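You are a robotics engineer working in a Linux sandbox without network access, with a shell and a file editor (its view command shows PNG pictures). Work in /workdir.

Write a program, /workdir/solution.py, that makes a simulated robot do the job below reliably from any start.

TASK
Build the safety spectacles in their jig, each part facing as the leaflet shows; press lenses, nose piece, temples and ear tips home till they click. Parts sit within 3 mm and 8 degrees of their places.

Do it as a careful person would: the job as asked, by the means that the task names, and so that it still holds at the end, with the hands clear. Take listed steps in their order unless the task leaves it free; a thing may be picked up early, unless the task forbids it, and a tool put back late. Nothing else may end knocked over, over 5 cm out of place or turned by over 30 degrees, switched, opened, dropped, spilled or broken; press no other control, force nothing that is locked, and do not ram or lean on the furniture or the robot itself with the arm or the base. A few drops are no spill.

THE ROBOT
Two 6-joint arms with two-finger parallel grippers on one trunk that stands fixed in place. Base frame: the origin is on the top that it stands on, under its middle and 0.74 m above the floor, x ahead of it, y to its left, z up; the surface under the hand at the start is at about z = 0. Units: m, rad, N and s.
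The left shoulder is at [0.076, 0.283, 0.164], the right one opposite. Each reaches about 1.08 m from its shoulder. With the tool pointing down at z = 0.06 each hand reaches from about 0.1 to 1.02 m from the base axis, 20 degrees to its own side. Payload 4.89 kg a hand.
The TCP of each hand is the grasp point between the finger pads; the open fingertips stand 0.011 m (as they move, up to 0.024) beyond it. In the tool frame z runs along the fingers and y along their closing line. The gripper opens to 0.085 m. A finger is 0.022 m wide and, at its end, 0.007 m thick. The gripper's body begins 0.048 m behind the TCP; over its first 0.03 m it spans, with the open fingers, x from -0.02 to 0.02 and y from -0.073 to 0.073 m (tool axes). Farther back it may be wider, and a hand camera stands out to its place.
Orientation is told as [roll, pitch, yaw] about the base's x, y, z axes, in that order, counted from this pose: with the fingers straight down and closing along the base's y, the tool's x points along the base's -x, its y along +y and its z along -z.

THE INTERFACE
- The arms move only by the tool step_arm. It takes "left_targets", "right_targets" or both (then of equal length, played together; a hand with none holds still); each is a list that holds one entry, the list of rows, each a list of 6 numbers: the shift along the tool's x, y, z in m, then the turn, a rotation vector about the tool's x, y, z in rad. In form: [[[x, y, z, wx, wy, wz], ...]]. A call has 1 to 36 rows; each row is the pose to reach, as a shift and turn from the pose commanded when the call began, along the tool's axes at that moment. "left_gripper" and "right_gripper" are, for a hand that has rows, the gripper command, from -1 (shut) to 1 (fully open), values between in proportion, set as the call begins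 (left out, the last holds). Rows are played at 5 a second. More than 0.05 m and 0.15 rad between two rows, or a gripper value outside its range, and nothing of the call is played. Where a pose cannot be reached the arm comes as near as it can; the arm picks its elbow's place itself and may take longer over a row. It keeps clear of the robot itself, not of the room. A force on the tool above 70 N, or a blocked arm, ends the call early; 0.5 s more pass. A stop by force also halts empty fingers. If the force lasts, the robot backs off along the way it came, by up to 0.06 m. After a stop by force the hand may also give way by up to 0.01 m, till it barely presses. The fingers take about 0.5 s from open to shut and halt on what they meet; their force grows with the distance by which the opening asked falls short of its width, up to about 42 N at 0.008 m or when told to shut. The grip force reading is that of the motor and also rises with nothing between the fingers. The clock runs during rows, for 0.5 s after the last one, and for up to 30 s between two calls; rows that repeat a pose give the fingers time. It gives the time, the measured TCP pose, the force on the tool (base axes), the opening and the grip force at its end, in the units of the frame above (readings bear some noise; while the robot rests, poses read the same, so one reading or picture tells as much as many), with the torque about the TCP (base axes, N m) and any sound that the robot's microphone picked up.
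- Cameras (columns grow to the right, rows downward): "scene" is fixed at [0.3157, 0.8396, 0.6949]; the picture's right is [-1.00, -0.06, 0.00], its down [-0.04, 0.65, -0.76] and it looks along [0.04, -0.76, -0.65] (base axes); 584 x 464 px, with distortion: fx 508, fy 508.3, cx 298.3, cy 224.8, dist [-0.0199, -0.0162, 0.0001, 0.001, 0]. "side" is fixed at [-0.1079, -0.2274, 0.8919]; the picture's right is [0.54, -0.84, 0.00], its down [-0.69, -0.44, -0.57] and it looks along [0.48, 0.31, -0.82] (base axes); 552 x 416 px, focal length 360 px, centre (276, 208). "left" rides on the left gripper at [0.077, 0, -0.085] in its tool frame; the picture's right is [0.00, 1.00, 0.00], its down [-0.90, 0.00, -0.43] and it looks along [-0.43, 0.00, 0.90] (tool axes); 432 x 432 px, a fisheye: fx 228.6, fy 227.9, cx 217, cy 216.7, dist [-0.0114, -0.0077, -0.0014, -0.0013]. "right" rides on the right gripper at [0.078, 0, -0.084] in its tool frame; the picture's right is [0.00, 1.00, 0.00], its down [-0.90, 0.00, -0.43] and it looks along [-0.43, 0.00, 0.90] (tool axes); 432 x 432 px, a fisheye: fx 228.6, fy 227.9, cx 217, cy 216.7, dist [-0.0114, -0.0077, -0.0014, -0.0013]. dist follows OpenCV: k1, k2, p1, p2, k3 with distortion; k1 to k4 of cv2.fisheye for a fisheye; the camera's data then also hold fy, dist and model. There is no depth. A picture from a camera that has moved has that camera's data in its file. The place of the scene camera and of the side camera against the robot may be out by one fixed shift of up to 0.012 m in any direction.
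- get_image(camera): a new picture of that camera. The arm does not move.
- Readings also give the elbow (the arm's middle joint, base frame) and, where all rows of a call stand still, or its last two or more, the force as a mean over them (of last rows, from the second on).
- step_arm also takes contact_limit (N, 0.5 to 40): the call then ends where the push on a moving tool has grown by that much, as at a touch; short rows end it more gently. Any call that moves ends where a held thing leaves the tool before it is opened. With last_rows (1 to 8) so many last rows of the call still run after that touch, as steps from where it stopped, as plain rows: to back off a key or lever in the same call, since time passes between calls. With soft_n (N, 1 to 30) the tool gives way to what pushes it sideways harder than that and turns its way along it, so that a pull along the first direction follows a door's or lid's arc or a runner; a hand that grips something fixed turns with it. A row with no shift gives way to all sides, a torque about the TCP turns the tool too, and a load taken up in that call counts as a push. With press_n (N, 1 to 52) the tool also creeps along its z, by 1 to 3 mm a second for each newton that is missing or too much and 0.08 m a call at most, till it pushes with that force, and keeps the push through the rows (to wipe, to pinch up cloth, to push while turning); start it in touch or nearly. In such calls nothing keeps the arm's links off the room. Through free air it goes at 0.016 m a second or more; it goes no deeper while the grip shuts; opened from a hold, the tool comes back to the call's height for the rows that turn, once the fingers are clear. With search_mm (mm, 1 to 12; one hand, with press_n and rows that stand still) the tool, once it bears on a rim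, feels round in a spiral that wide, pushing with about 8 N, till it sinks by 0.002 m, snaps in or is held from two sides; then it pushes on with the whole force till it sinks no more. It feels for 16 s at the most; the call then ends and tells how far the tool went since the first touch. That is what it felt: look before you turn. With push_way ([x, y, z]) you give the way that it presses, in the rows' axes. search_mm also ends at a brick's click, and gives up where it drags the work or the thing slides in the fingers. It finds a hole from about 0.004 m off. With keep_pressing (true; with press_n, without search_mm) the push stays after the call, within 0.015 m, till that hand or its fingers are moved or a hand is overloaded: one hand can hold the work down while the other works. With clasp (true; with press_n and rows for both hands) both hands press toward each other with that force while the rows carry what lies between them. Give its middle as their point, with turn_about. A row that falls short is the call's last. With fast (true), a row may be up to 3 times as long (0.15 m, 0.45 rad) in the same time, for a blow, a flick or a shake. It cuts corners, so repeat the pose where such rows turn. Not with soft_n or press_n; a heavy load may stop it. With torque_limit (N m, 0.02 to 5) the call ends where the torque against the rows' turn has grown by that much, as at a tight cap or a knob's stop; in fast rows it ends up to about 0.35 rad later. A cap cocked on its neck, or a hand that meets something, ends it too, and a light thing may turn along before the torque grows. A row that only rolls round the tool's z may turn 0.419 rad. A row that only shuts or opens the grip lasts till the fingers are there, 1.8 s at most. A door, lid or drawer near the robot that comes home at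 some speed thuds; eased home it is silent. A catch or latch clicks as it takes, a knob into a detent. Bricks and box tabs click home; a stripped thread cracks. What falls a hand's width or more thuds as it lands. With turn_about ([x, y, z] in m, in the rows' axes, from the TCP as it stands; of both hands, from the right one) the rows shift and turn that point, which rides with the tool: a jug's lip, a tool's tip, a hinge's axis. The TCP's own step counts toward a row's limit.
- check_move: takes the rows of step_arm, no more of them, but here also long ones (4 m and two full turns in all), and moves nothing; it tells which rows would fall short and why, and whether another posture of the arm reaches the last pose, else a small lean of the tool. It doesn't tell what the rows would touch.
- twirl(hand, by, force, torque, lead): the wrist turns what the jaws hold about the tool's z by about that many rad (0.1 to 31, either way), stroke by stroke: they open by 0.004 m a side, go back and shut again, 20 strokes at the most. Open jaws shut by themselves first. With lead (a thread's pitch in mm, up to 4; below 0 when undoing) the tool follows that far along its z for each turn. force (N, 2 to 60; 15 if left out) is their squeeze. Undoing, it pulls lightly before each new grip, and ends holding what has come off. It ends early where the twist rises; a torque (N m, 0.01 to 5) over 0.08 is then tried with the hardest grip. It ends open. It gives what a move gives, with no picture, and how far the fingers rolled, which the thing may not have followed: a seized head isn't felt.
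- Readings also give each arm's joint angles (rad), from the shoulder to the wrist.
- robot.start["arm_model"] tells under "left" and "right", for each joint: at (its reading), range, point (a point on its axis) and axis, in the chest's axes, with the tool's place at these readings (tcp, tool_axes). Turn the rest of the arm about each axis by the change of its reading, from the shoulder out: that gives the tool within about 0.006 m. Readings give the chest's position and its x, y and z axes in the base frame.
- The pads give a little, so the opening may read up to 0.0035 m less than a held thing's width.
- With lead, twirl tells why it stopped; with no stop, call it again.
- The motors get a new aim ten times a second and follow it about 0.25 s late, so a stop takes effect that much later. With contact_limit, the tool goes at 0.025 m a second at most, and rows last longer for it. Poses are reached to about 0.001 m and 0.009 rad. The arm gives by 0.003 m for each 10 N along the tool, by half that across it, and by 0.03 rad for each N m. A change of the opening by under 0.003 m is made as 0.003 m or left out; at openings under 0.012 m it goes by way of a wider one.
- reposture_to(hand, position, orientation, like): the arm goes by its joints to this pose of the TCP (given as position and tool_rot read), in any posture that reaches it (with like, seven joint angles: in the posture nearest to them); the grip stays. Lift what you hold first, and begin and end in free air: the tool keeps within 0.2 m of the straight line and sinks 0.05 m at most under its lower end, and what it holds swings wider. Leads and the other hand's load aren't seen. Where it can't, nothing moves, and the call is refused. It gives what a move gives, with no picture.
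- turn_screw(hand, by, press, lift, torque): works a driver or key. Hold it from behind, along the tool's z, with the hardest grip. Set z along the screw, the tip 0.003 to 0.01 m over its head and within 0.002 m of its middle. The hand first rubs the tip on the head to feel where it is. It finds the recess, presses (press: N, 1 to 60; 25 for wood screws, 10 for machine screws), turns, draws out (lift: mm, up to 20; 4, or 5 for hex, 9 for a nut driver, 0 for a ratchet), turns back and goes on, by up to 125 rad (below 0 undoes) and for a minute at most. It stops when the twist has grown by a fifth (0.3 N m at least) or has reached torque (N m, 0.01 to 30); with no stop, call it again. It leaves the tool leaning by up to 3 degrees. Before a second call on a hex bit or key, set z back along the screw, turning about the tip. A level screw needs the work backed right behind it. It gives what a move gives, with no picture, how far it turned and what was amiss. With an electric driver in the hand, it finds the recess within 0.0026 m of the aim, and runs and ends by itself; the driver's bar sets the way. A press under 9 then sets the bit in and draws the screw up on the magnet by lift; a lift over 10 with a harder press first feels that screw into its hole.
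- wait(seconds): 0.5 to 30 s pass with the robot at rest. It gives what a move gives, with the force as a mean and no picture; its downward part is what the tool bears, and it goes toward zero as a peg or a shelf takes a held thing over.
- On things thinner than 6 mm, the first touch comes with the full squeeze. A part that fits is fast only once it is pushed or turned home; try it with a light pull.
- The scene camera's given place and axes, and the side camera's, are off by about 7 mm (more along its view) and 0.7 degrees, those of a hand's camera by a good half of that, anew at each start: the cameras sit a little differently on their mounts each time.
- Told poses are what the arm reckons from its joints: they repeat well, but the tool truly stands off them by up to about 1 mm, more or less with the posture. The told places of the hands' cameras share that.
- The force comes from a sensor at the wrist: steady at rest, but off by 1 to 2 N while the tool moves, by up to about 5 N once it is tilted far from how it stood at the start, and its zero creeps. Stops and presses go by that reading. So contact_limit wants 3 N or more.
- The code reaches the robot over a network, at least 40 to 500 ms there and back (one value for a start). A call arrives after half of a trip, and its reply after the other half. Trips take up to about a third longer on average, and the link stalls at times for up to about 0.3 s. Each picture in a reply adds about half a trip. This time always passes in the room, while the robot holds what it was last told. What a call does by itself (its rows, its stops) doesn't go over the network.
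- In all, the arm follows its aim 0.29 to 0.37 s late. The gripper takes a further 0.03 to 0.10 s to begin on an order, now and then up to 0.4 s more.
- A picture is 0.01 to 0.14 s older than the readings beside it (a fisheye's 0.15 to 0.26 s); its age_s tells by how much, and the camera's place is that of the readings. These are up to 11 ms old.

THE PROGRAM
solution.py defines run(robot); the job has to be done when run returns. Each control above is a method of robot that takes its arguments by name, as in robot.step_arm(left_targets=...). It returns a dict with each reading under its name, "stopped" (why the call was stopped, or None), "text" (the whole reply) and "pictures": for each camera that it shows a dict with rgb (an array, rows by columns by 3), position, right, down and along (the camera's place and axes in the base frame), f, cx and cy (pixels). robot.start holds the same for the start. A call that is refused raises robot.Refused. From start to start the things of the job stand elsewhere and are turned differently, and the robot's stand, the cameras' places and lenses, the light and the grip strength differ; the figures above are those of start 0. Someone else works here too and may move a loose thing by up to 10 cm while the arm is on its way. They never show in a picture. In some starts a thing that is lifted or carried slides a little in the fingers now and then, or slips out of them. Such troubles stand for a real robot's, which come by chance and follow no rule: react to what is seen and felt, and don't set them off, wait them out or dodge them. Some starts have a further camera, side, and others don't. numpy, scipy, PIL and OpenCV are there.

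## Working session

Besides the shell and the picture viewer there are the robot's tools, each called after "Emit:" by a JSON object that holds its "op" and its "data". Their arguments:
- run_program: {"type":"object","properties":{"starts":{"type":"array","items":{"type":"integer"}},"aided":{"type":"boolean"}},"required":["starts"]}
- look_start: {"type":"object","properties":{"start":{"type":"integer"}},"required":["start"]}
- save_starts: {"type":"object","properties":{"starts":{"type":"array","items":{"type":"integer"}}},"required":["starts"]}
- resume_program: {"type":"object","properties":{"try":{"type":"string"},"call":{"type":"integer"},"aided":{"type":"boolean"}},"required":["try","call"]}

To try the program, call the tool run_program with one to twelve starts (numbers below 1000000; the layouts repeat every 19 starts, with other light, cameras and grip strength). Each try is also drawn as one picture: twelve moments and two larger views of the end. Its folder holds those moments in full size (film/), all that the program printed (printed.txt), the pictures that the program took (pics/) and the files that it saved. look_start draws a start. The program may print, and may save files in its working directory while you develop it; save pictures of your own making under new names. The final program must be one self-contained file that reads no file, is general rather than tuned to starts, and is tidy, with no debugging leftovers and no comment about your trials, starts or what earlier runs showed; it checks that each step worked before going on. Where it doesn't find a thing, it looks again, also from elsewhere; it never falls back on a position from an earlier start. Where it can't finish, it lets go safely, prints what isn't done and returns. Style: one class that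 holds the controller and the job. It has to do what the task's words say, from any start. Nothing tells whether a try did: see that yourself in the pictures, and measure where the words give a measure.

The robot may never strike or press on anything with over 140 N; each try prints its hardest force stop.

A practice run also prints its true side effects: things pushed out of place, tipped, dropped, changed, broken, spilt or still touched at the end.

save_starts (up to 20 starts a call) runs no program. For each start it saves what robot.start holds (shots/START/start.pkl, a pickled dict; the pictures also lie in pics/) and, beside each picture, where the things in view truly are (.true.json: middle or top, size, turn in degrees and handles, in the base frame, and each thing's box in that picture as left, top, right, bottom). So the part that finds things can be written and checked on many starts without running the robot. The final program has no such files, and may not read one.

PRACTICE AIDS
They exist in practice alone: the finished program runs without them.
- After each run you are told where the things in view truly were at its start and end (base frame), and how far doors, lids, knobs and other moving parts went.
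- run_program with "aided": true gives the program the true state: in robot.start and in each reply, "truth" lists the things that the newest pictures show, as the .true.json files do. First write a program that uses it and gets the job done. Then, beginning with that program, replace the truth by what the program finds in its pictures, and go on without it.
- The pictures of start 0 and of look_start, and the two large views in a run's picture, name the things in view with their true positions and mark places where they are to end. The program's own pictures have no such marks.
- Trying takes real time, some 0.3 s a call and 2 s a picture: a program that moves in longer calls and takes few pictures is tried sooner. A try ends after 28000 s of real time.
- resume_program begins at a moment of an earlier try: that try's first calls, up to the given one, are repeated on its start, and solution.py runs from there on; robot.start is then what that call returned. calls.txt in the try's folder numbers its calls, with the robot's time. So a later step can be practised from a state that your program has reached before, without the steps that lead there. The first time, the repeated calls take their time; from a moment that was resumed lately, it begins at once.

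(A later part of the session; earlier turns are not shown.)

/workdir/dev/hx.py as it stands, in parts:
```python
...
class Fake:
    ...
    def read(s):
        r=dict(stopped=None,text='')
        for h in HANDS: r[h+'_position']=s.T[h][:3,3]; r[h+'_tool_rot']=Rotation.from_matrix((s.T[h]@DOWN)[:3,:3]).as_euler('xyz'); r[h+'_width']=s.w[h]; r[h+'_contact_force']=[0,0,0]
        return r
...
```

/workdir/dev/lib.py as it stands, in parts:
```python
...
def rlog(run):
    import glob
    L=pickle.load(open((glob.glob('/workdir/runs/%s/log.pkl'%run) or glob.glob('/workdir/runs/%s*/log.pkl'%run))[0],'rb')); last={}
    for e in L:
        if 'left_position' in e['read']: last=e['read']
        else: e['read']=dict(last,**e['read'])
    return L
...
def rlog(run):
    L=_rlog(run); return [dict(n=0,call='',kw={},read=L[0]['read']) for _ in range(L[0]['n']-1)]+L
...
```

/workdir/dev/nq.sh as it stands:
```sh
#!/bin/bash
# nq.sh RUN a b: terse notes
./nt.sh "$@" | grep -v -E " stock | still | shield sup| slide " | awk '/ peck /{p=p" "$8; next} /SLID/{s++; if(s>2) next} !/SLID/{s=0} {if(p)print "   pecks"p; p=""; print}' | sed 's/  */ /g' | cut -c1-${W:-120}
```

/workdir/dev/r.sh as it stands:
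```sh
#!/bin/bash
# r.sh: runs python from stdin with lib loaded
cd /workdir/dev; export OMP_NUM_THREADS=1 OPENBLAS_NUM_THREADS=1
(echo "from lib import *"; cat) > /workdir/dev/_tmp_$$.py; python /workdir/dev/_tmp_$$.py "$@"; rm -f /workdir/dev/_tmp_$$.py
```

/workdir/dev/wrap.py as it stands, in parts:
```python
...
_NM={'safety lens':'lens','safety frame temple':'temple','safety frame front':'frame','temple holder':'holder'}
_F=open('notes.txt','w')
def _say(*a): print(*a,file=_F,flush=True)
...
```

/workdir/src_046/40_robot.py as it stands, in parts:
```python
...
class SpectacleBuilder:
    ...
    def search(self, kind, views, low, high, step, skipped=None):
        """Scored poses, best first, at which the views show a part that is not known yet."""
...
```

```bash
cd /workdir && md5sum solution.py && dev/r.sh <<'E'
L=rlog('048_start2002')
def show(L,a,b,h):
    for e in L[a:b]:
        r=e['read']
        if e['call']=='step_arm':
            rows=e['kw'].get(h+'_targets',[[None]])[0]
            print(e['n'],'t%.1f'%r['time'],len(rows),np.round(np.array(rows[-1])*1000,1).tolist() if rows[-1] else '',e['kw'].get('contact_limit'),'g%.2f'%e['kw'].get(h+'_gripper',9),'| pos',np.round(np.array(r[h+'_position'])*1000,1).tolist(),'F',r[h+'_contact_force'],'w%.1f'%(r[h+'_width']*1000),[l for l in r['text'].split('\n') if 'heard' in l],(r['stopped'] or '')[:90])
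show(L,128,146,'left'); print(L[139]['read']['text']); print(); show(L,92,108,'left')
E
cd dev; ./nq.sh 048_start2007 300 500; sed -n '/def lift_frame_in/,/def fit_held/p' ../src/40_robot.py
```

```text
38a542378e1d672e4a274df0f82b878e  solution.py
129 t270.9 8 [-1.2, 1.3, 24.6, -0.4, 30.5, -0.0] 4 g-1.00 | pos [300.3, 65.8, 63.0] F [0.2, 0.5, -0.2] w33.8 [] 
130 t273.7 18 [-0.4, -0.0, 17.0, 0.0, 0.0, 0.0] 4 g-1.00 | pos [300.4, 65.9, 57.4] F [-0.2, 0.7, 0.8] w33.8 [] stopped in row 10 (left hand): the force on the tool changed by as much as was asked; the 
131 t275.5 3 [0.0, 0.0, 0.0, 0.0, 0.0, 0.0] None g-0.04 | pos [300.3, 65.9, 57.3] F [-0.7, 0.6, 0.2] w40.3 [] 
132 t277.4 4 [0.3, -0.0, -15.0, 0.0, 0.0, 0.0] None g-0.04 | pos [300.4, 65.8, 72.5] F [0.0, 0.7, -0.3] w40.3 [] 
133 t279.3 3 [0.0, 0.0, 0.0, 0.0, 0.0, 0.0] None g-1.00 | pos [300.4, 65.8, 72.5] F [-0.3, 0.7, -0.3] w0.0 [] 
135 t281.4 4 [1.0, -1.3, 1.0, -2.0, -23.0, -0.0] None g-1.00 | pos [299.9, 66.9, 71.3] F [-0.6, 0.3, -0.4] w0.0 [] 
136 t285.0 17 [0.0, 0.0, 16.0, 0.0, 0.0, 0.0] 4 g-1.00 | pos [300.2, 67.0, 60.3] F [-0.5, 0.1, 0.9] w0.0 [] stopped in row 14 (left hand): the force on the tool changed by as much as was asked; the 
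137 t286.8 4 [-0.0, 0.0, 5.0, 0.0, 0.0, 0.0] None g-1.00 | pos [300.1, 67.0, 60.1] F [-2.8, 2.9, 14.0] w0.0 [] 
138 t288.4 3 [-0.0, 0.0, 3.0, 0.0, 0.0, 0.0] None g-1.00 | pos [300.2, 67.1, 59.9] F [-3.7, 1.6, 21.7] w0.0 [] 
139 t289.9 3 [-0.0, 0.0, 3.0, 0.0, 0.0, 0.0] None g-1.00 | pos [299.8, 67.2, 58.8] F [-6.3, 5.2, 27.5] w0.0 ['heard: snap'] 
140 t291.0 2 [0.0, -0.0, -6.6, 0.0, 0.0, 0.0] None g-1.00 | pos [299.4, 67.1, 59.1] F [-0.1, 0.5, 1.9] w0.0 [] stopped in row 1 (left hand): the force on the tool passed its limit at 70 N (the readings
141 t292.8 4 [-0.2, -0.3, -12.4, -0.0, -2.0, 2.0] None g-1.00 | pos [299.0, 67.2, 71.4] F [-0.3, 0.6, -0.6] w0.0 [] 
142 t294.7 5 [0.0, 0.0, -30.0, 0.0, 0.0, 0.0] None g-1.00 | pos [299.0, 67.4, 101.7] F [-0.5, 0.2, -0.4] w0.0 [] 
143 t297.4 3 [0.0, 0.0, 0.0, 0.0, 0.0, 0.0] None g1.00 | pos [299.1, 67.4, 101.6] F [-0.6, 0.1, -0.6] w85.0 [] 
145 t300.6 9 [141.8, -125.6, 54.3, 0.0, 87.3, -0.2] None g1.00 | pos [173.6, 209.6, 47.2] F [-0.3, 0.5, 0.3] w85.0 [] 
time: 291.0
left_position: [0.2994, 0.0671, 0.0591]
left_tool_rot: [0.0, 0.002, -1.569]
left_contact_force: [-0.1, 0.5, 1.9]
left_torque: [-0.09, -0.11, 0.02]
left_width: 0.0
left_grasp_force: 35.9
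left_joint angles: [0.656, 0.087, 0.0, 2.3, 2.388, 1.573, -0.913]
left_elbow: [0.085, 0.392, 0.587]
right_position: [0.47, -0.4003, 0.42]
right_tool_rot: [0.0, 0.003, 0.002]
right_contact_force: [0.0, -0.1, 0.0]
right_torque: [0.03, 0.01, -0.02]
right_width: 0.0853
right_grasp_force: 0.0
right_joint angles: [-0.284, -0.223, 0.0, 1.58, 1.353, 1.571, -0.284]
right_elbow: [-0.029, -0.3869, 0.578]
left joints allow a turn about the tool's z of: [2.094, -3.84]
chest position: [-0.0, 0.0002, 0.1641]
chest axes: [[1.0, 0.0, 0.0], [0.0, 1.0, 0.0], [0.0, 0.0, 1.0]]
stops so far: 1, the hardest at 70 N
stopped in row 1 (left hand): the force on the tool passed its limit at 70 N (the readings are from after the stop); the commanded pose is now the measured one

93 t207.9 4 [1.0, -1.0, 1.0, 0.0, -32.0, -0.0] None g-1.00 | pos [299.4, 132.4, 70.3] F [-0.1, 0.2, 0.0] w0.0 [] 
94 t211.3 17 [0.0, 0.0, 16.0, 0.0, 0.0, 0.0] 4 g-1.00 | pos [299.6, 132.5, 60.4] F [-0.5, 0.3, 0.8] w0.0 [] stopped in row 13 (left hand): the force on the tool changed by as much as was asked; the 
95 t213.0 4 [0.0, 0.0, 5.0, 0.0, 0.0, 0.0] None g-1.00 | pos [299.9, 132.3, 60.1] F [-3.8, 2.0, 14.8] w0.0 [] 
96 t214.5 3 [0.0, 0.0, 3.0, 0.0, 0.0, 0.0] None g-1.00 | pos [299.9, 132.3, 60.0] F [-5.6, 3.4, 23.5] w0.0 [] 
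97 t216.2 3 [0.0, 0.0, 3.0, 0.0, 0.0, 0.0] None g-1.00 | pos [299.7, 132.1, 58.9] F [-6.9, 4.1, 29.3] w0.0 ['heard: snap'] 
98 t217.5 2 [0.0, -0.0, -7.1, 0.0, 0.0, 0.0] None g-1.00 | pos [299.7, 132.2, 59.0] F [-2.3, 1.7, 9.7] w0.0 [] 
99 t218.9 2 [0.0, -0.0, -2.2, 0.0, 0.0, 0.0] None g-1.00 | pos [299.7, 132.2, 59.0] F [-1.1, 0.4, 3.5] w0.0 [] 
100 t220.6 4 [0.4, -0.6, -11.8, -2.0, 2.0, -0.0] None g-1.00 | pos [298.4, 132.7, 70.3] F [-0.4, 0.2, -0.3] w0.0 [] 
101 t222.6 5 [0.0, 0.0, -30.0, 0.0, 0.0, 0.0] None g-1.00 | pos [298.2, 133.0, 100.3] F [-0.8, -0.1, -0.2] w0.0 [] 
102 t225.2 3 [0.0, 0.0, 0.0, 0.0, 0.0, 0.0] None g1.00 | pos [298.2, 133.0, 100.3] F [-0.4, 0.5, -0.3] w85.0 [] 
104 t227.9 6 [98.6, -29.2, 40.4, -0.1, 87.3, 1.8] None g1.00 | pos [268.7, 231.8, 60.1] F [0.0, 0.3, 0.9] w85.0 [] 
107 t233.9 20 [51.5, 5.4, -14.2, -601.7, -173.0, -2438.3] None g1.00 | pos [274.5, 281.3, 78.3] F [1.0, 0.5, 1.9] w85.0 [] 
108 t235.6 3 [-1.9, 1.3, 1.3, 0.6, -24.2, -132.3] None g1.00 | pos [275.1, 284.0, 78.2] F [1.1, 1.0, 1.8] w85.0 [] 
 320 plan side shield right lean 0/0 w 2.3 open 16 cost 0.5 score 0.84 err [-0.2, -1.1, 0.1] y0 t0 
 333 held sup 0.39 n 19 moved [-0.0, -0.3, -0.0, 0.2, 0.0, 0.1] err [0.1, -0.6, -0.5] y0 t-1 
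 pecks 102.4
 MOVED 339 side shield by 44 to [247, 65, 51]
 368 plan side shield right lean 30/30 w 15.4 open 29 cost 5.3 score 0.83 VIA TABLE err [0.0, -0.9, 0.3] y0 t0 
 MOVED 375 side shield by 7 to [267, -91, 26]
 421 seated high 0.2 
 437 plan side shield right lean 7/30 w 15.4 open 29 cost 4.9 score 0.81 VIA TABLE err [0.4, -0.6, -0.7] y0 t0 
 470 plan side shield left lean 0/0 w 9.1 open 23 cost -1.2 score 0.94 err [-0.4, -0.7, -0.1] y0 t0 
 481 held sup 0.81 n 79 moved [0.4, -1.0, 0.2, 0.1, -0.4, -0.7] err [1.1, -1.1, -1.9] y0 t-2 
 SLID 482 side shield [-0.6, -0.8, -2.0] y0 t-2 w 9.3
 pecks 102.6
 MOVED 487 side shield by 43 to [247, -67, 51]
    def lift_frame_in(self, hands):
        """Takes the frame by a part that has clicked in, if one can be gripped, and feels for its place in the jig."""
        for kind in ("nose piece", "temple", "ear tip", "lens"):
            for part in self.random.permutation(self.all_of(kind, built=True)):
                spaces = [self.space(hand, part, other_at=self.parking(OTHER[hand])) for hand in hands]
                builders = roomy(kind, part.pose, [grip for grip in grips(kind) if grip.builds], spaces[0].pack)
                if plan := self.choose_grip(part, part.pose, [part.pose], 0.02, spaces, builders):
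                    self.park(OTHER[plan.hand])
                    self.ready_fingers(plan.hand, plan.opening)
                    self.travel(plan.hand, shift(z=APPROACH[kind]) @ part.pose @ plan.tool)
                    self.snapped = True
                    self.pick(plan)
                    self.rise(plan.hand, 0.006, 0.003)
                    goal = in_jig(self.jig.pose) @ part.seat @ plan.tool
                    self.line(plan.hand, shift(z=0.009) @ goal, 0.003)
                    heights = list(itertools.takewhile(lambda height: height > 0.0017,
                                                       self.peck(goal, 0.005, PECKS[:5])))
                    if len(heights) == 5:
                        next(self.peck(goal, 0.005, [PECKS[np.argmin(heights)]]))
                    self.let_go(APPROACH[kind])
                    self.place_frame(in_jig(self.jig.pose))
                    return True
        return False

    def let_go(self, height):
        """Opens the fingers a little and leaves straight up."""
        plan, self.held = self.held, None
        plan.part.pose = self.tool(plan.hand) @ inverse(plan.tool)
        self.set_fingers(plan.hand, plan.release)
        self.rise(plan.hand, height)

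    def set_down(self, T):
        """Lowers the held part onto the place T and lets go of it; an upright rod goes back into its holder."""
        plan = self.held
        hand, kind, target = plan.hand, plan.part.kind, T @ plan.tool
        upright = kind not in STANDING and tilt(T) < 20
        self.travel(hand, shift(z=(0.045 if upright else 0.03) + SAG[kind]) @ target)
        if not (upright and kind == "temple" and any(height < 0.02 for height in self.peck(target, 0.024, PECKS))):
            self.feel(hand, shift(z=0.005) @ target, 0.005)
        self.feel(hand, shift(z=-0.007) @ target, 0.001)
        self.let_go(APPROACH[kind])

    def seat_pose(self, kind, seat):
        """Where a part belongs: shields and tips follow the temple that they go on."""
        if kind in ("side shield", "ear tip"):
            temple = min(self.all_of("temple", built=True), key=lambda one: norm((one.seat - seat)[:2, 3]))
            return temple.pose @ inverse(temple.nominal) @ seat
        return self.frame.pose @ seat

    def fit_held(self, views, spread, guesses=((0, 0, 0),)):
```

```bash
cd /workdir && for d in runs/03[2-9]_* runs/04*; do [ -f $d/notes.txt ] && grep -H -B1 "passed its limit" $d/notes.txt | cut -c6-175; done | sed 's/notes.txt//; s/the force on the tool passed its limit//; s/(the readings.*//' ; ls -d runs/03[2-9]_* runs/04* | wc -l; dev/r.sh <<'E'
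import glob
for f in sorted(glob.glob('/workdir/runs/0[34]*/notes.txt')):
    run=f.split('/')[-2]
    if int(run[:3])<32 or 'passed its limit' not in open(f).read(): continue
    L=rlog(run)
    for i,e in enumerate(L):
        if 'passed its limit' in (e['read'].get('stopped') or '') and e['call']=='step_arm':
            h='left' if 'left_targets' in e['kw'] else 'right'; p=L[i-1]['read']
            print(run,e['n'],h,'row dz %.1f'%(e['kw'][h+'_targets'][0][-1][2]*1000),'F before',p[h+'_contact_force'],'w',p[h+'_width'],'z',p[h+'_position'][2],re.search(r'limit at (\d+)',e['read']['stopped'])[1],'snap' if 'snap' in e['read']['text'] else '')
E
```

```text
035_start133/-  138 peck u 0.0 v 0.0 height 1.6 
035_start133/:   ! 147 ['stopped in row 3 (left hand):  at 70 N 
035_start144/-  177 there sup 0.93 n 82 moved [0.2, 0.1, -0.0, 0.9, -1.1, 0.4] err [-0.5, 0.7, 0.2] y0 t0 
035_start144/:   ! 180 ['stopped in row 1 (left hand):  at 70 N 
035_start147/-  99 press push 31.6 sunk -1.4 snap
035_start147/:   ! 100 ['stopped in row 2 (left hand):  at 70 N 

035_start147/-  141 press push 25.4 sunk -1.4 snap
035_start147/:   ! 142 ['stopped in row 2 (left hand):  at 70 N 
041_start158/-  111 press push 24.0 sunk -1.7 snap
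041_start158/:   ! 112 ['stopped in row 2 (right hand):  at 70 N 
041_start160/-  147 press push 27.2 sunk -1.4 snap
041_start160/:   ! 148 ['stopped in row 2 (left hand):  at 70 N 
041_start165/-  94 peck u 0.0 v 0.0 height 1.4 
041_start165/:   ! 103 ['stopped in row 3 (left hand):  at 70 N 
042_start154/-  103 press push 28.3 sunk -1.5 snap
042_start154/:   ! 104 ['stopped in row 2 (left hand):  at 70 N 
042_start183/-  138 press push 25.1 sunk -1.3 snap
042_start183/:   ! 139 ['stopped in row 1 (right hand):  at 70 N 
044_start198/-  107 press push 27.5 sunk -1.6 snap
044_start198/:   ! 108 ['stopped in row 1 (left hand):  at 70 N 
044_start202/-  142 peck u 0.0 v 0.0 height 0.9 
044_start202/:   ! 153 ['stopped in row 3 (left hand):  at 70 N 
048_start2002/-  139 press push 26.6 sunk -1.5 snap
048_start2002/:   ! 140 ['stopped in row 1 (left hand):  at 70 N 
109
035_start133 147 left row dz 3.0 F before [-5.2, 4.5, 22.4] w 0.0 z 0.0595 70 snap
035_start144 180 left row dz 0.0 F before [0.6, -1.1, 0.4] w 0.0264 z 0.0364 70 
035_start147 100 left row dz -7.9 F before [-8.0, 3.1, 33.1] w 0.0 z 0.0591 70 
035_start147 142 left row dz -6.3 F before [-5.1, 5.8, 26.2] w 0.0 z 0.0593 70 
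041_start158 112 right row dz -6.0 F before [-3.9, -5.7, 24.5] w 0.0 z 0.0585 70 
041_start160 148 left row dz -6.8 F before [-4.6, 6.4, 28.5] w 0.0 z 0.0587 70 
041_start165 103 left row dz 3.0 F before [-2.2, 0.1, 22.8] w 0.0 z 0.0601 70 snap
042_start154 104 left row dz -7.1 F before [-5.9, 2.7, 29.3] w 0.0 z 0.059 70 
042_start183 139 right row dz -6.3 F before [-4.5, -5.9, 26.5] w 0.0 z 0.0585 70 
044_start198 108 left row dz -6.9 F before [-5.1, 4.9, 28.8] w 0.0 z 0.0585 70 
044_start202 153 left row dz 3.0 F before [-6.0, 8.5, 35.3] w 0.0 z 0.0598 70 snap
048_start2002 140 left row dz -6.6 F before [-6.3, 5.2, 27.5] w 0.0 z 0.0588 70 
```

Emit:
{"op": "run_program", "data": {"starts": [2012,2013,2014,2015,2016,2017,2018,2019,2020,2021,2022,2023], "aided": false}}

```text
start 2012: the program ran to its end; ended at 843 s after 491 calls; force stops 1, the hardest at 70 N; side effects: none; picture: runs/049_start2012/film.png
truly, at the start (base frame, m): side shield middle [0.361, -0.193, 0.017], turned 144.0 degrees; side shield middle [0.317, 0.109, 0.017], turned -166.0 degrees; nose piece middle [0.376, -0.034, 0.006], turned 39.0 degrees; safety lens middle [0.182, 0.275, 0.025], turned -65.0 degrees; safety frame temple middle [0.227, -0.193, 0.066], turned -104.0 degrees; ear tip middle [0.191, -0.308, 0.034], turned -104.0 degrees; safety lens middle [0.22, 0.194, 0.025], turned -65.0 degrees; safety frame temple middle [0.297, -0.211, 0.066], turned -104.0 degrees; ear tip middle [0.261, -0.326, 0.034], turned -104.0 degrees; leaflet middle [0.567, 0.016, 0.133], turned -77.0 degrees; sealed poly bag box middle [0.63, -0.52, 0.035], turned -93.0 degrees; safety frame front middle [0.25, 0.0, 0.03], turned -90.0 degrees
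truly, at the end (base frame, m): side shield middle [0.248, -0.066, 0.051], turned -89.0 degrees; side shield middle [0.247, 0.067, 0.051], turned -91.0 degrees; nose piece middle [0.25, 0.0, 0.035], turned -90.0 degrees; safety lens middle [0.25, -0.033, 0.031], turned -90.0 degrees; safety frame temple middle [0.259, -0.067, 0.088], turned -90.0 degrees; ear tip middle [0.255, 0.067, 0.157], turned -91.0 degrees; safety lens middle [0.25, 0.033, 0.031], turned -90.0 degrees; safety frame temple middle [0.258, 0.066, 0.088], turned -90.0 degrees; ear tip middle [0.255, -0.067, 0.157], turned -90.0 degrees; sealed screw box middle [0.62, 0.524, 0.105], turned -86.0 degrees; sealed screw box middle [0.62, 0.53, 0.035], turned -93.0 degrees; sealed poly bag box middle [0.63, -0.52, 0.035], turned -93.0 degrees
truly, parts that move: safety frame bench lamp switch turns from 0 (shut) to 20 (open) degrees: 20 at the start, 20 to 20 on the way, 20 at the end
the spectacles are built

start 2013: the program ran to its end; ended at 833 s after 486 calls; force stops 0; side effects: none; picture: runs/049_start2013/film.png
truly, at the start (base frame, m): side shield middle [0.396, -0.222, 0.029], turned 4.0 degrees; side shield middle [0.225, -0.152, 0.017], turned -38.0 degrees; nose piece middle [0.401, -0.019, 0.006], turned 43.0 degrees; safety lens middle [0.243, 0.259, 0.025], turned -101.0 degrees; safety frame temple middle [0.307, -0.194, 0.066], turned -81.0 degrees; ear tip middle [0.319, -0.314, 0.034], turned -81.0 degrees; safety lens middle [0.226, 0.171, 0.025], turned -101.0 degrees; safety frame temple middle [0.378, -0.183, 0.066], turned -81.0 degrees; ear tip middle [0.39, -0.303, 0.034], turned -81.0 degrees; leaflet middle [0.597, 0.097, 0.133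], turned -100.0 degrees; sealed poly bag box middle [0.68, -0.52, 0.035], turned -93.0 degrees; safety frame front middle [0.3, 0.0, 0.03], turned -90.0 degrees; steel test ball middle [0.399, 0.315, 0.012], turned -118.0 degrees; temple holder middle [0.348, -0.249, 0.015], turned -81.0 degrees; odds tin middle [0.399, 0.315, 0.009], turned -118.0 degrees
truly, at the end (base frame, m): side shield middle [0.298, -0.067, 0.051], turned -90.0 degrees; side shield middle [0.297, 0.066, 0.051], turned -90.0 degrees; nose piece middle [0.301, 0.0, 0.035], turned -90.0 degrees; safety lens middle [0.3, 0.033, 0.031], turned -90.0 degrees; safety frame temple middle [0.31, -0.067, 0.088], turned -90.0 degrees; ear tip middle [0.306, -0.067, 0.157], turned -90.0 degrees; safety lens middle [0.3, -0.033, 0.031], turned -89.0 degrees; safety frame temple middle [0.308, 0.066, 0.088], turned -90.0 degrees; ear tip middle [0.305, 0.066, 0.157], turned -90.0 degrees; sealed screw box middle [0.67, 0.524, 0.105], turned -86.0 degrees; steel test ball middle [0.399, 0.315, 0.012], turned -118.0 degrees; odds tin middle [0.399, 0.315, 0.009], turned -118.0 degrees
truly, parts that move: safety frame bench lamp switch turns from 0 (shut) to 20 (open) degrees: 20 at the start, 20 to 20 on the way, 20 at the end
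the spectacles are built

start 2014: the program ran to its end; ended at 883 s after 497 calls; force stops 0; side effects: none; picture: runs/049_start2014/film.png
truly, at the start (base frame, m): side shield middle [0.184, -0.105, 0.017], turned 89.0 degrees; side shield middle [0.18, 0.041, 0.017], turned -112.0 degrees; nose piece middle [0.222, 0.096, 0.006], turned 90.0 degrees; safety lens middle [0.348, 0.402, 0.025], turned -109.0 degrees; safety frame temple middle [0.315, -0.035, 0.066], turned -111.0 degrees; ear tip middle [0.267, -0.145, 0.034], turned -111.0 degrees; safety lens middle [0.319, 0.317, 0.025], turned -109.0 degrees; safety frame temple middle [0.383, -0.061, 0.066], turned -111.0 degrees; ear tip middle [0.335, -0.171, 0.034], turned -111.0 degrees; sealed poly bag box middle [0.68, -0.37, 0.035], turned -93.0 degrees; leaflet middle [0.555, 0.065, 0.133], turned -92.0 degrees; sealed screw box middle [0.67, 0.674, 0.105], turned -86.0 degrees; sealed screw box middle [0.67, 0.68, 0.035], turned -93.0 degrees; temple holder middle [0.325, -0.103, 0.015], turned -111.0 degrees; lens rest middle [0.306, 0.369, 0.011], turned -109.0 degrees
truly, at the end (base frame, m): side shield middle [0.299, 0.084, 0.051], turned -91.0 degrees; side shield middle [0.298, 0.216, 0.051], turned -89.0 degrees; nose piece middle [0.301, 0.15, 0.035], turned -90.0 degrees; safety lens middle [0.301, 0.117, 0.031], turned -90.0 degrees; safety frame temple middle [0.31, 0.083, 0.088], turned -89.0 degrees; ear tip middle [0.305, 0.216, 0.157], turned -89.0 degrees; safety lens middle [0.3, 0.183, 0.031], turned -90.0 degrees; safety frame temple middle [0.309, 0.216, 0.088], turned -89.0 degrees; ear tip middle [0.306, 0.083, 0.157], turned -89.0 degrees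; sealed poly bag box middle [0.68, -0.37, 0.035], turned -93.0 degrees; lens rest middle [0.306, 0.369, 0.011], turned -109.0 degrees
the spectacles are built

start 2015: the program ran to its end; ended at 875 s after 485 calls; force stops 0; side effects: none; picture: runs/049_start2015/film.png
truly, at the start (base frame, m): side shield middle [0.187, -0.292, 0.017], turned 57.0 degrees; side shield middle [0.398, -0.237, 0.029], turned 99.0 degrees; nose piece middle [0.196, 0.229, 0.006], turned 166.0 degrees; safety lens middle [0.425, 0.196, 0.025], turned -98.0 degrees; safety frame temple middle [0.368, -0.196, 0.066], turned -88.0 degrees; ear tip middle [0.367, -0.316, 0.034], turned -88.0 degrees; safety lens middle [0.412, 0.107, 0.025], turned -98.0 degrees; safety frame temple middle [0.44, -0.193, 0.066], turned -88.0 degrees; ear tip middle [0.439, -0.313, 0.034], turned -88.0 degrees; leaflet middle [0.633, -0.019, 0.133], turned -89.0 degrees; sealed poly bag box middle [0.68, -0.57, 0.035], turned -93.0 degrees; lens rest middle [0.389, 0.156, 0.011], turned -98.0 degrees; safety frame front middle [0.3, -0.05, 0.03], turned -90.0 degrees; temple holder middle [0.404, -0.255, 0.015], turned -88.0 degrees
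truly, at the end (base frame, m): side shield middle [0.299, 0.017, 0.051], turned -91.0 degrees; side shield middle [0.297, -0.115, 0.051], turned -93.0 degrees; nose piece middle [0.301, -0.05, 0.035], turned -91.0 degrees; safety lens middle [0.3, -0.017, 0.031], turned -91.0 degrees; safety frame temple middle [0.308, -0.116, 0.088], turned -91.0 degrees; ear tip middle [0.305, -0.116, 0.157], turned -90.0 degrees; safety lens middle [0.3, -0.083, 0.031], turned -91.0 degrees; safety frame temple middle [0.31, 0.017, 0.088], turned -91.0 degrees; ear tip middle [0.306, 0.017, 0.157], turned -91.0 degrees; sealed screw box middle [0.67, 0.474, 0.105], turned -86.0 degrees; sealed screw box middle [0.67, 0.48, 0.035], turned -93.0 degrees; temple holder middle [0.404, -0.256, 0.015], turned -88.0 degrees
truly, parts that move: safety frame bench lamp switch turns from 0 (shut) to 20 (open) degrees: 20 at the start, 20 to 20 on the way, 20 at the end
the spectacles are built

start 2016: the program ran to its end; ended at 779 s after 472 calls; force stops 0; side effects: none; picture: runs/049_start2016/film.png
truly, at the start (base frame, m): side shield middle [0.146, -0.092, 0.017], turned 86.0 degrees; side shield middle [0.173, -0.237, 0.017], turned 172.0 degrees; nose piece middle [0.409, 0.082, 0.006], turned -84.0 degrees; safety lens middle [0.341, 0.319, 0.025], turned -94.0 degrees; safety frame temple middle [0.243, -0.132, 0.066], turned -87.0 degrees; ear tip middle [0.242, -0.253, 0.034], turned -87.0 degrees; safety lens middle [0.335, 0.23, 0.025], turned -94.0 degrees; safety frame temple middle [0.315, -0.129, 0.066], turned -87.0 degrees; ear tip middle [0.314, -0.249, 0.034], turned -87.0 degrees; leaflet middle [0.563, 0.019, 0.133], turned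 -87.0 degrees; sealed poly bag box middle [0.63, -0.47, 0.035], turned -93.0 degrees; lens rest middle [0.308, 0.276, 0.011], turned -94.0 degrees; safety frame front middle [0.25, 0.05, 0.03], turned -90.0 degrees
truly, at the end (base frame, m): side shield middle [0.249, 0.116, 0.051], turned -88.0 degrees; side shield middle [0.247, -0.016, 0.051], turned -91.0 degrees; nose piece middle [0.251, 0.05, 0.035], turned -91.0 degrees; safety lens middle [0.251, 0.083, 0.031], turned -91.0 degrees; safety frame temple middle [0.259, -0.016, 0.088], turned -91.0 degrees; ear tip middle [0.255, -0.016, 0.157], turned -90.0 degrees; safety lens middle [0.25, 0.017, 0.031], turned -91.0 degrees; safety frame temple middle [0.26, 0.117, 0.088], turned -90.0 degrees; ear tip middle [0.256, 0.117, 0.157], turned -91.0 degrees; sealed screw box middle [0.62, 0.574, 0.105], turned -86.0 degrees; sealed poly bag box middle [0.63, -0.47, 0.035], turned -93.0 degrees
truly, parts that move: safety frame bench lamp switch turns from 0 (shut) to 20 (open) degrees: 20 at the start, 20 to 20 on the way, 20 at the end
the spectacles are built

start 2017: the program ran to its end; ended at 910 s after 484 calls; force stops 0; side effects: none; picture: runs/049_start2017/film.png
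truly, at the start (base frame, m): side shield middle [0.228, -0.349, 0.017], turned -124.0 degrees; side shield middle [0.396, -0.042, 0.017], turned -8.0 degrees; nose piece middle [0.196, 0.031, 0.006], turned 82.0 degrees; safety lens middle [0.224, 0.247, 0.025], turned -74.0 degrees; safety frame temple middle [0.346, -0.159, 0.066], turned -88.0 degrees; ear tip middle [0.344, -0.28, 0.034], turned -88.0 degrees; safety lens middle [0.249, 0.16, 0.025], turned -74.0 degrees; safety frame temple middle [0.418, -0.157, 0.066], turned -88.0 degrees; ear tip middle [0.416, -0.277, 0.034], turned -88.0 degrees; leaflet middle [0.619, 0.064, 0.133], turned -93.0 degrees; sealed poly bag box middle [0.68, -0.52, 0.035], turned -93.0 degrees; safety frame front middle [0.3, 0.0, 0.03], turned -90.0 degrees; temple holder middle [0.382, -0.218, 0.015], turned -88.0 degrees; steel test ball middle [0.366, 0.384, 0.012], turned -118.0 degrees; odds tin middle [0.366, 0.384, 0.009], turned -118.0 degrees
truly, at the end (base frame, m): side shield middle [0.298, -0.066, 0.051], turned -90.0 degrees; side shield middle [0.298, 0.067, 0.051], turned -90.0 degrees; nose piece middle [0.301, 0.0, 0.035], turned -89.0 degrees; safety lens middle [0.3, 0.033, 0.031], turned -90.0 degrees; safety frame temple middle [0.309, -0.066, 0.088], turned -90.0 degrees; ear tip middle [0.306, -0.066, 0.157], turned -91.0 degrees; safety lens middle [0.3, -0.033, 0.031], turned -90.0 degrees; safety frame temple middle [0.309, 0.067, 0.088], turned -90.0 degrees; ear tip middle [0.305, 0.067, 0.157], turned -90.0 degrees; sealed screw box middle [0.67, 0.524, 0.105], turned -86.0 degrees; steel test ball middle [0.366, 0.384, 0.012], turned -118.0 degrees; odds tin middle [0.366, 0.384,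 0.009], turned -118.0 degrees
truly, parts that move: safety frame bench lamp switch turns from 0 (shut) to 20 (open) degrees: 20 at the start, 20 to 20 on the way, 20 at the end
the spectacles are built

start 2018: the program ran to its end; ended at 1113 s after 548 calls; force stops 0; side effects: none; picture: runs/049_start2018/film.png
truly, at the start (base frame, m): side shield middle [0.174, 0.228, 0.005], turned 139.0 degrees; side shield middle [0.266, -0.137, 0.017], turned 1.0 degrees; nose piece middle [0.42, 0.379, 0.006], turned 163.0 degrees; safety lens middle [0.259, 0.379, 0.025], turned -94.0 degrees; safety frame temple middle [0.131, -0.114, 0.066], turned -67.0 degrees; ear tip middle [0.173, -0.227, 0.034], turned -67.0 degrees; safety lens middle [0.252, 0.289, 0.025], turned -94.0 degrees; safety frame temple middle [0.197, -0.086, 0.066], turned -67.0 degrees; ear tip middle [0.239, -0.199, 0.034], turned -67.0 degrees; sealed screw box middle [0.57, 0.624, 0.105], turned -86.0 degrees; leaflet middle [0.532, 0.065, 0.133], turned -96.0 degrees; sealed screw box middle [0.57, 0.63, 0.035], turned -93.0 degrees; safety frame front middle [0.2, 0.1, 0.03], turned -90.0 degrees; steel test ball middle [0.194, 0.492, 0.012], turned -75.0 degrees; odds tin middle [0.194, 0.492, 0.009], turned -75.0 degrees
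truly, at the end (base frame, m): side shield middle [0.198, 0.167, 0.051], turned -90.0 degrees; side shield middle [0.197, 0.034, 0.051], turned -91.0 degrees; nose piece middle [0.201, 0.1, 0.035], turned -90.0 degrees; safety lens middle [0.2, 0.133, 0.031], turned -91.0 degrees; safety frame temple middle [0.21, 0.167, 0.088], turned -90.0 degrees; ear tip middle [0.205, 0.034, 0.157], turned -90.0 degrees; safety lens middle [0.2, 0.067, 0.031], turned -90.0 degrees; safety frame temple middle [0.209, 0.034, 0.088], turned -91.0 degrees; ear tip middle [0.206, 0.167, 0.157], turned -91.0 degrees; sealed screw box middle [0.57, 0.624, 0.105], turned -86.0 degrees; sealed poly bag box middle [0.58, -0.42, 0.035], turned -93.0 degrees
truly, parts that move: safety frame bench lamp switch turns from 0 (shut) to 20 (open) degrees: 20 at the start, 20 to 20 on the way, 20 at the end
the spectacles are built

start 2019: the program ran to its end; ended at 1003 s after 503 calls; force stops 0; side effects: none; picture: runs/049_start2019/film.png
truly, at the start (base frame, m): side shield middle [0.103, 0.067, 0.017], turned -160.0 degrees; side shield middle [0.272, 0.107, 0.005], turned 146.0 degrees; nose piece middle [0.316, 0.162, 0.006], turned -111.0 degrees; safety lens middle [0.235, 0.313, 0.025], turned -106.0 degrees; safety frame temple middle [0.142, -0.194, 0.066], turned -59.0 degrees; ear tip middle [0.197, -0.301, 0.034], turned -59.0 degrees; safety lens middle [0.21, 0.226, 0.025], turned -106.0 degrees; safety frame temple middle [0.204, -0.158, 0.066], turned -59.0 degrees; ear tip middle [0.259, -0.264, 0.034], turned -59.0 degrees; leaflet middle [0.501, -0.025, 0.133], turned -93.0 degrees; sealed screw box middle [0.57, 0.574, 0.105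], turned -86.0 degrees; sealed screw box middle [0.57, 0.58, 0.035], turned -93.0 degrees; lens rest middle [0.193, 0.278, 0.011], turned -106.0 degrees; steel test ball middle [0.231, 0.447, 0.012], turned -114.0 degrees; sealed poly bag box middle [0.58, -0.47, 0.035], turned -93.0 degrees; odds tin middle [0.231, 0.447, 0.009], turned -114.0 degrees
truly, at the end (base frame, m): side shield middle [0.198, -0.017, 0.051], turned -88.0 degrees; side shield middle [0.198, 0.116, 0.051], turned -90.0 degrees; nose piece middle [0.201, 0.05, 0.035], turned -90.0 degrees; safety lens middle [0.2, 0.017, 0.031], turned -90.0 degrees; safety frame temple middle [0.209, 0.116, 0.088], turned -90.0 degrees; ear tip middle [0.205, -0.017, 0.157], turned -91.0 degrees; safety lens middle [0.2, 0.083, 0.031], turned -90.0 degrees; safety frame temple middle [0.209, -0.017, 0.088], turned -91.0 degrees; ear tip middle [0.205, 0.116, 0.157], turned -91.0 degrees; safety frame bench lamp switch middle [0.637, 0.703, 0.341], turned to 20.0 degrees (shut 0.0, open 20.0); sealed screw box middle [0.57, 0.574, 0.105], turned -86.0 degrees; sealed poly bag box middle [0.58, -0.47, 0.035], turned -93.0 degrees; sealed screw box middle [0.57, 0.58, 0.035], turned -93.0 degrees
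truly, parts that move: safety frame bench lamp switch turns from 0 (shut) to 20 (open) degrees: 20 at the start, 20 to 20 on the way, 20 at the end
the spectacles are built

start 2020: the program ran to its end; ended at 947 s after 531 calls; force stops 1, the hardest at 70 N; side effects: none; picture: runs/049_start2020/film.png
truly, at the start (base frame, m): side shield middle [0.346, 0.04, 0.025], turned 167.0 degrees; side shield middle [0.462, -0.197, 0.004], turned 125.0 degrees; nose piece middle [0.45, 0.1, 0.006], turned -51.0 degrees; safety lens middle [0.266, 0.306, 0.025], turned -86.0 degrees; safety frame temple middle [0.299, -0.173, 0.066], turned -57.0 degrees; ear tip middle [0.359, -0.277, 0.034], turned -57.0 degrees; safety lens middle [0.272, 0.216, 0.025], turned -86.0 degrees; safety frame temple middle [0.359, -0.134, 0.066], turned -57.0 degrees; ear tip middle [0.419, -0.238, 0.034], turned -57.0 degrees; leaflet middle [0.595, 0.024, 0.133], turned -87.0 degrees; temple holder middle [0.359, -0.205, 0.015], turned -57.0 degrees; sealed screw box middle [0.67, 0.574, 0.105], turned -86.0 degrees; sealed poly bag box middle [0.68, -0.47, 0.035], turned -93.0 degrees; sealed screw box middle [0.67, 0.58, 0.035], turned -93.0 degrees; steel test ball middle [0.275, 0.406, 0.012], turned -128.0 degrees; odds tin middle [0.275, 0.406, 0.009], turned -128.0 degrees
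truly, at the end (base frame, m): side shield middle [0.298, 0.116, 0.051], turned -89.0 degrees; side shield middle [0.298, -0.017, 0.051], turned -90.0 degrees; nose piece middle [0.301, 0.05, 0.035], turned -90.0 degrees; safety lens middle [0.3, 0.082, 0.031], turned -90.0 degrees; safety frame temple middle [0.309, -0.017, 0.088], turned -90.0 degrees; ear tip middle [0.306, -0.017, 0.157], turned -90.0 degrees; safety lens middle [0.3, 0.016, 0.031], turned -90.0 degrees; safety frame temple middle [0.309, 0.116, 0.088], turned -89.0 degrees; ear tip middle [0.305, 0.116, 0.157], turned -90.0 degrees; sealed screw box middle [0.67, 0.574, 0.105], turned -86.0 degrees; sealed poly bag box middle [0.68, -0.47, 0.035], turned -93.0 degrees
truly, parts that move: safety frame bench lamp switch turns from 0 (shut) to 20 (open) degrees: 20 at the start, 20 to 20 on the way, 20 at the end
the spectacles are built

start 2021: the program ran to its end; ended at 963 s after 488 calls; force stops 0; side effects: none; picture: runs/049_start2021/film.png
truly, at the start (base frame, m): side shield middle [0.414, -0.177, 0.017], turned 6.0 degrees; side shield middle [0.401, 0.03, 0.017], turned 31.0 degrees; nose piece middle [0.175, 0.252, 0.011], turned 147.0 degrees; safety lens middle [0.299, 0.359, 0.025], turned -109.0 degrees; safety frame temple middle [0.274, -0.082, 0.066], turned -104.0 degrees; ear tip middle [0.239, -0.196, 0.034], turned -104.0 degrees; safety lens middle [0.27, 0.274, 0.025], turned -109.0 degrees; safety frame temple middle [0.344, -0.099, 0.066], turned -104.0 degrees; ear tip middle [0.309, -0.214, 0.034], turned -104.0 degrees; leaflet middle [0.555, 0.092, 0.133], turned -89.0 degrees; steel test ball middle [0.404, 0.346, 0.012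], turned -78.0 degrees; odds tin middle [0.404, 0.346, 0.009], turned -78.0 degrees; sealed screw box middle [0.67, 0.624, 0.105], turned -86.0 degrees; temple holder middle [0.291, -0.148, 0.015], turned -104.0 degrees; sealed screw box middle [0.67, 0.63, 0.035], turned -93.0 degrees; sealed poly bag box middle [0.68, -0.42, 0.035], turned -93.0 degrees
truly, at the end (base frame, m): side shield middle [0.297, 0.033, 0.051], turned -90.0 degrees; side shield middle [0.298, 0.166, 0.051], turned -90.0 degrees; nose piece middle [0.301, 0.1, 0.035], turned -90.0 degrees; safety lens middle [0.3, 0.133, 0.031], turned -91.0 degrees; safety frame temple middle [0.308, 0.033, 0.088], turned -91.0 degrees; ear tip middle [0.306, 0.166, 0.157], turned -91.0 degrees; safety lens middle [0.3, 0.067, 0.031], turned -91.0 degrees; safety frame temple middle [0.31, 0.166, 0.088], turned -90.0 degrees; ear tip middle [0.304, 0.033, 0.157], turned -90.0 degrees; steel test ball middle [0.404, 0.346, 0.012], turned -78.0 degrees; odds tin middle [0.404, 0.346, 0.009], turned -78.0 degrees; sealed screw box middle [0.67, 0.624, 0.105], turned -86.0 degrees; sealed poly bag box middle [0.68, -0.42, 0.035], turned -93.0 degrees
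truly, parts that move: safety frame bench lamp switch turns from 0 (shut) to 20 (open) degrees: 20 at the start, 20 to 20 on the way, 20 at the end
the spectacles are built

start 2022: the program ran to its end; ended at 887 s after 494 calls; force stops 0; side effects: none; picture: runs/049_start2022/film.png
truly, at the start (base frame, m): side shield middle [0.314, -0.061, 0.017], turned 134.0 degrees; side shield middle [0.193, 0.095, 0.022], turned 51.0 degrees; nose piece middle [0.14, -0.02, 0.006], turned 20.0 degrees; safety lens middle [0.334, 0.314, 0.025], turned -82.0 degrees; safety frame temple middle [0.125, -0.148, 0.066], turned -90.0 degrees; ear tip middle [0.118, -0.268, 0.034], turned -90.0 degrees; safety lens middle [0.346, 0.225, 0.025], turned -82.0 degrees; safety frame temple middle [0.197, -0.148, 0.066], turned -90.0 degrees; ear tip middle [0.19, -0.268, 0.034], turned -90.0 degrees; sealed poly bag box middle [0.63, -0.47, 0.035], turned -93.0 degrees; leaflet middle [0.524, 0.09, 0.133], turned -90.0 degrees; lens rest middle [0.311, 0.266, 0.011], turned -82.0 degrees; safety frame front middle [0.25, 0.05, 0.03], turned -90.0 degrees
truly, at the end (base frame, m): side shield middle [0.247, -0.016, 0.051], turned -90.0 degrees; side shield middle [0.248, 0.116, 0.051], turned -89.0 degrees; nose piece middle [0.251, 0.05, 0.035], turned -90.0 degrees; safety lens middle [0.25, 0.083, 0.031], turned -90.0 degrees; safety frame temple middle [0.259, 0.117, 0.088], turned -90.0 degrees; ear tip middle [0.256, 0.117, 0.157], turned -89.0 degrees; safety lens middle [0.25, 0.017, 0.031], turned -91.0 degrees; safety frame temple middle [0.258, -0.016, 0.088], turned -90.0 degrees; ear tip middle [0.255, -0.016, 0.157], turned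 -90.0 degrees; sealed screw box middle [0.62, 0.574, 0.105], turned -86.0 degrees; sealed poly bag box middle [0.63, -0.47, 0.035], turned -93.0 degrees
truly, parts that move: safety frame bench lamp switch turns from 0 (shut) to 20 (open) degrees: 20 at the start, 20 to 20 on the way, 20 at the end
the spectacles are built

start 2023: the program ran to its end; ended at 875 s after 472 calls; force stops 0; side effects: none; picture: runs/049_start2023/film.png
truly, at the start (base frame, m): side shield middle [0.383, 0.103, 0.017], turned 71.0 degrees; side shield middle [0.216, -0.307, 0.029], turned 111.0 degrees; nose piece middle [0.375, -0.101, 0.006], turned 78.0 degrees; safety lens middle [0.334, 0.267, 0.025], turned -86.0 degrees; safety frame temple middle [0.182, -0.225, 0.066], turned -52.0 degrees; ear tip middle [0.251, -0.323, 0.034], turned -52.0 degrees; safety lens middle [0.34, 0.177, 0.025], turned -86.0 degrees; safety frame temple middle [0.238, -0.181, 0.066], turned -52.0 degrees; ear tip middle [0.308, -0.279, 0.034], turned -52.0 degrees; leaflet middle [0.596, 0.0, 0.133], turned -88.0 degrees; safety frame front middle [0.3, 0.0, 0.03], turned -90.0 degrees; lens rest middle [0.307, 0.22, 0.011], turned -86.0 degrees; temple holder middle [0.245, -0.252, 0.015], turned -52.0 degrees; sealed poly bag box middle [0.68, -0.52, 0.035], turned -93.0 degrees
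truly, at the end (base frame, m): side shield middle [0.297, 0.067, 0.051], turned -89.0 degrees; side shield middle [0.299, -0.065, 0.051], turned -93.0 degrees; nose piece middle [0.301, 0.0, 0.035], turned -89.0 degrees; safety lens middle [0.3, 0.033, 0.031], turned -89.0 degrees; safety frame temple middle [0.308, 0.067, 0.088], turned -89.0 degrees; ear tip middle [0.306, -0.066, 0.157], turned -90.0 degrees; safety lens middle [0.3, -0.033, 0.031], turned -90.0 degrees; safety frame temple middle [0.31, -0.066, 0.088], turned -90.0 degrees; ear tip middle [0.305, 0.067, 0.157], turned -90.0 degrees; sealed screw box middle [0.67, 0.524, 0.105], turned -86.0 degrees; steel test ball middle [0.32, 0.39, 0.012], turned -76.0 degrees; odds tin middle [0.32, 0.39, 0.009], turned -76.0 degrees
truly, parts that move: safety frame bench lamp switch turns from 0 (shut) to 20 (open) degrees: 20 at the start, 20 to 20 on the way, 20 at the end
the spectacles are built
```

```bash
cd /workdir && md5sum solution.py runs/049_start2023/solution.py runs/047_start2000/solution.py; cat runs/047_*/printed.txt runs/049_*/printed.txt | sort | uniq -c; python - <<'E'
import cv2,numpy as np,glob
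ims=[]
for s in range(2012,2024):
    fs=sorted(glob.glob(f'runs/049_start{s}/pics/*.png'))
    im=cv2.imread(fs[-2])[30:330,66:366].copy(); im=cv2.resize(im,None,fx=1.2,fy=1.2,interpolation=cv2.INTER_CUBIC)
    cv2.putText(im,str(s),(5,22),0,0.7,(0,255,255),2); ims.append(im)
cv2.imwrite('v/end049.png',np.vstack([np.hstack(ims[i:i+4]) for i in (0,4,8)]))
E
```

```text
38a542378e1d672e4a274df0f82b878e  solution.py
38a542378e1d672e4a274df0f82b878e  runs/049_start2023/solution.py
38a542378e1d672e4a274df0f82b878e  runs/047_start2000/solution.py
      1 the nose piece slipped out of the fingers
     24 the spectacles are built
```

View /workdir/v/end049.png

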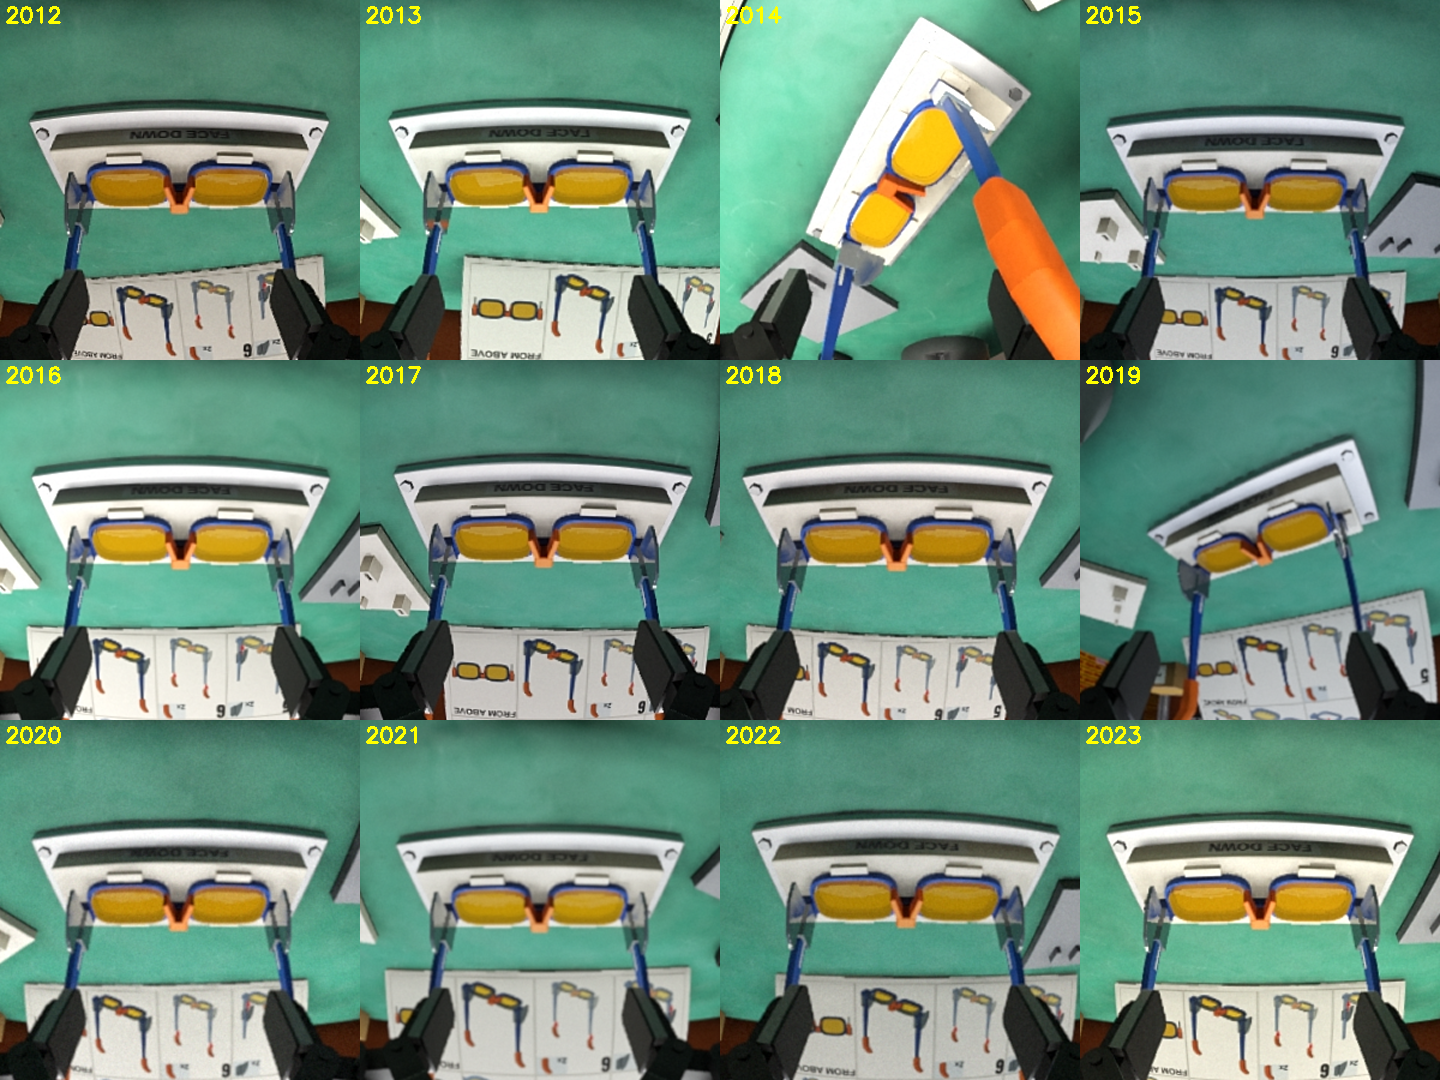

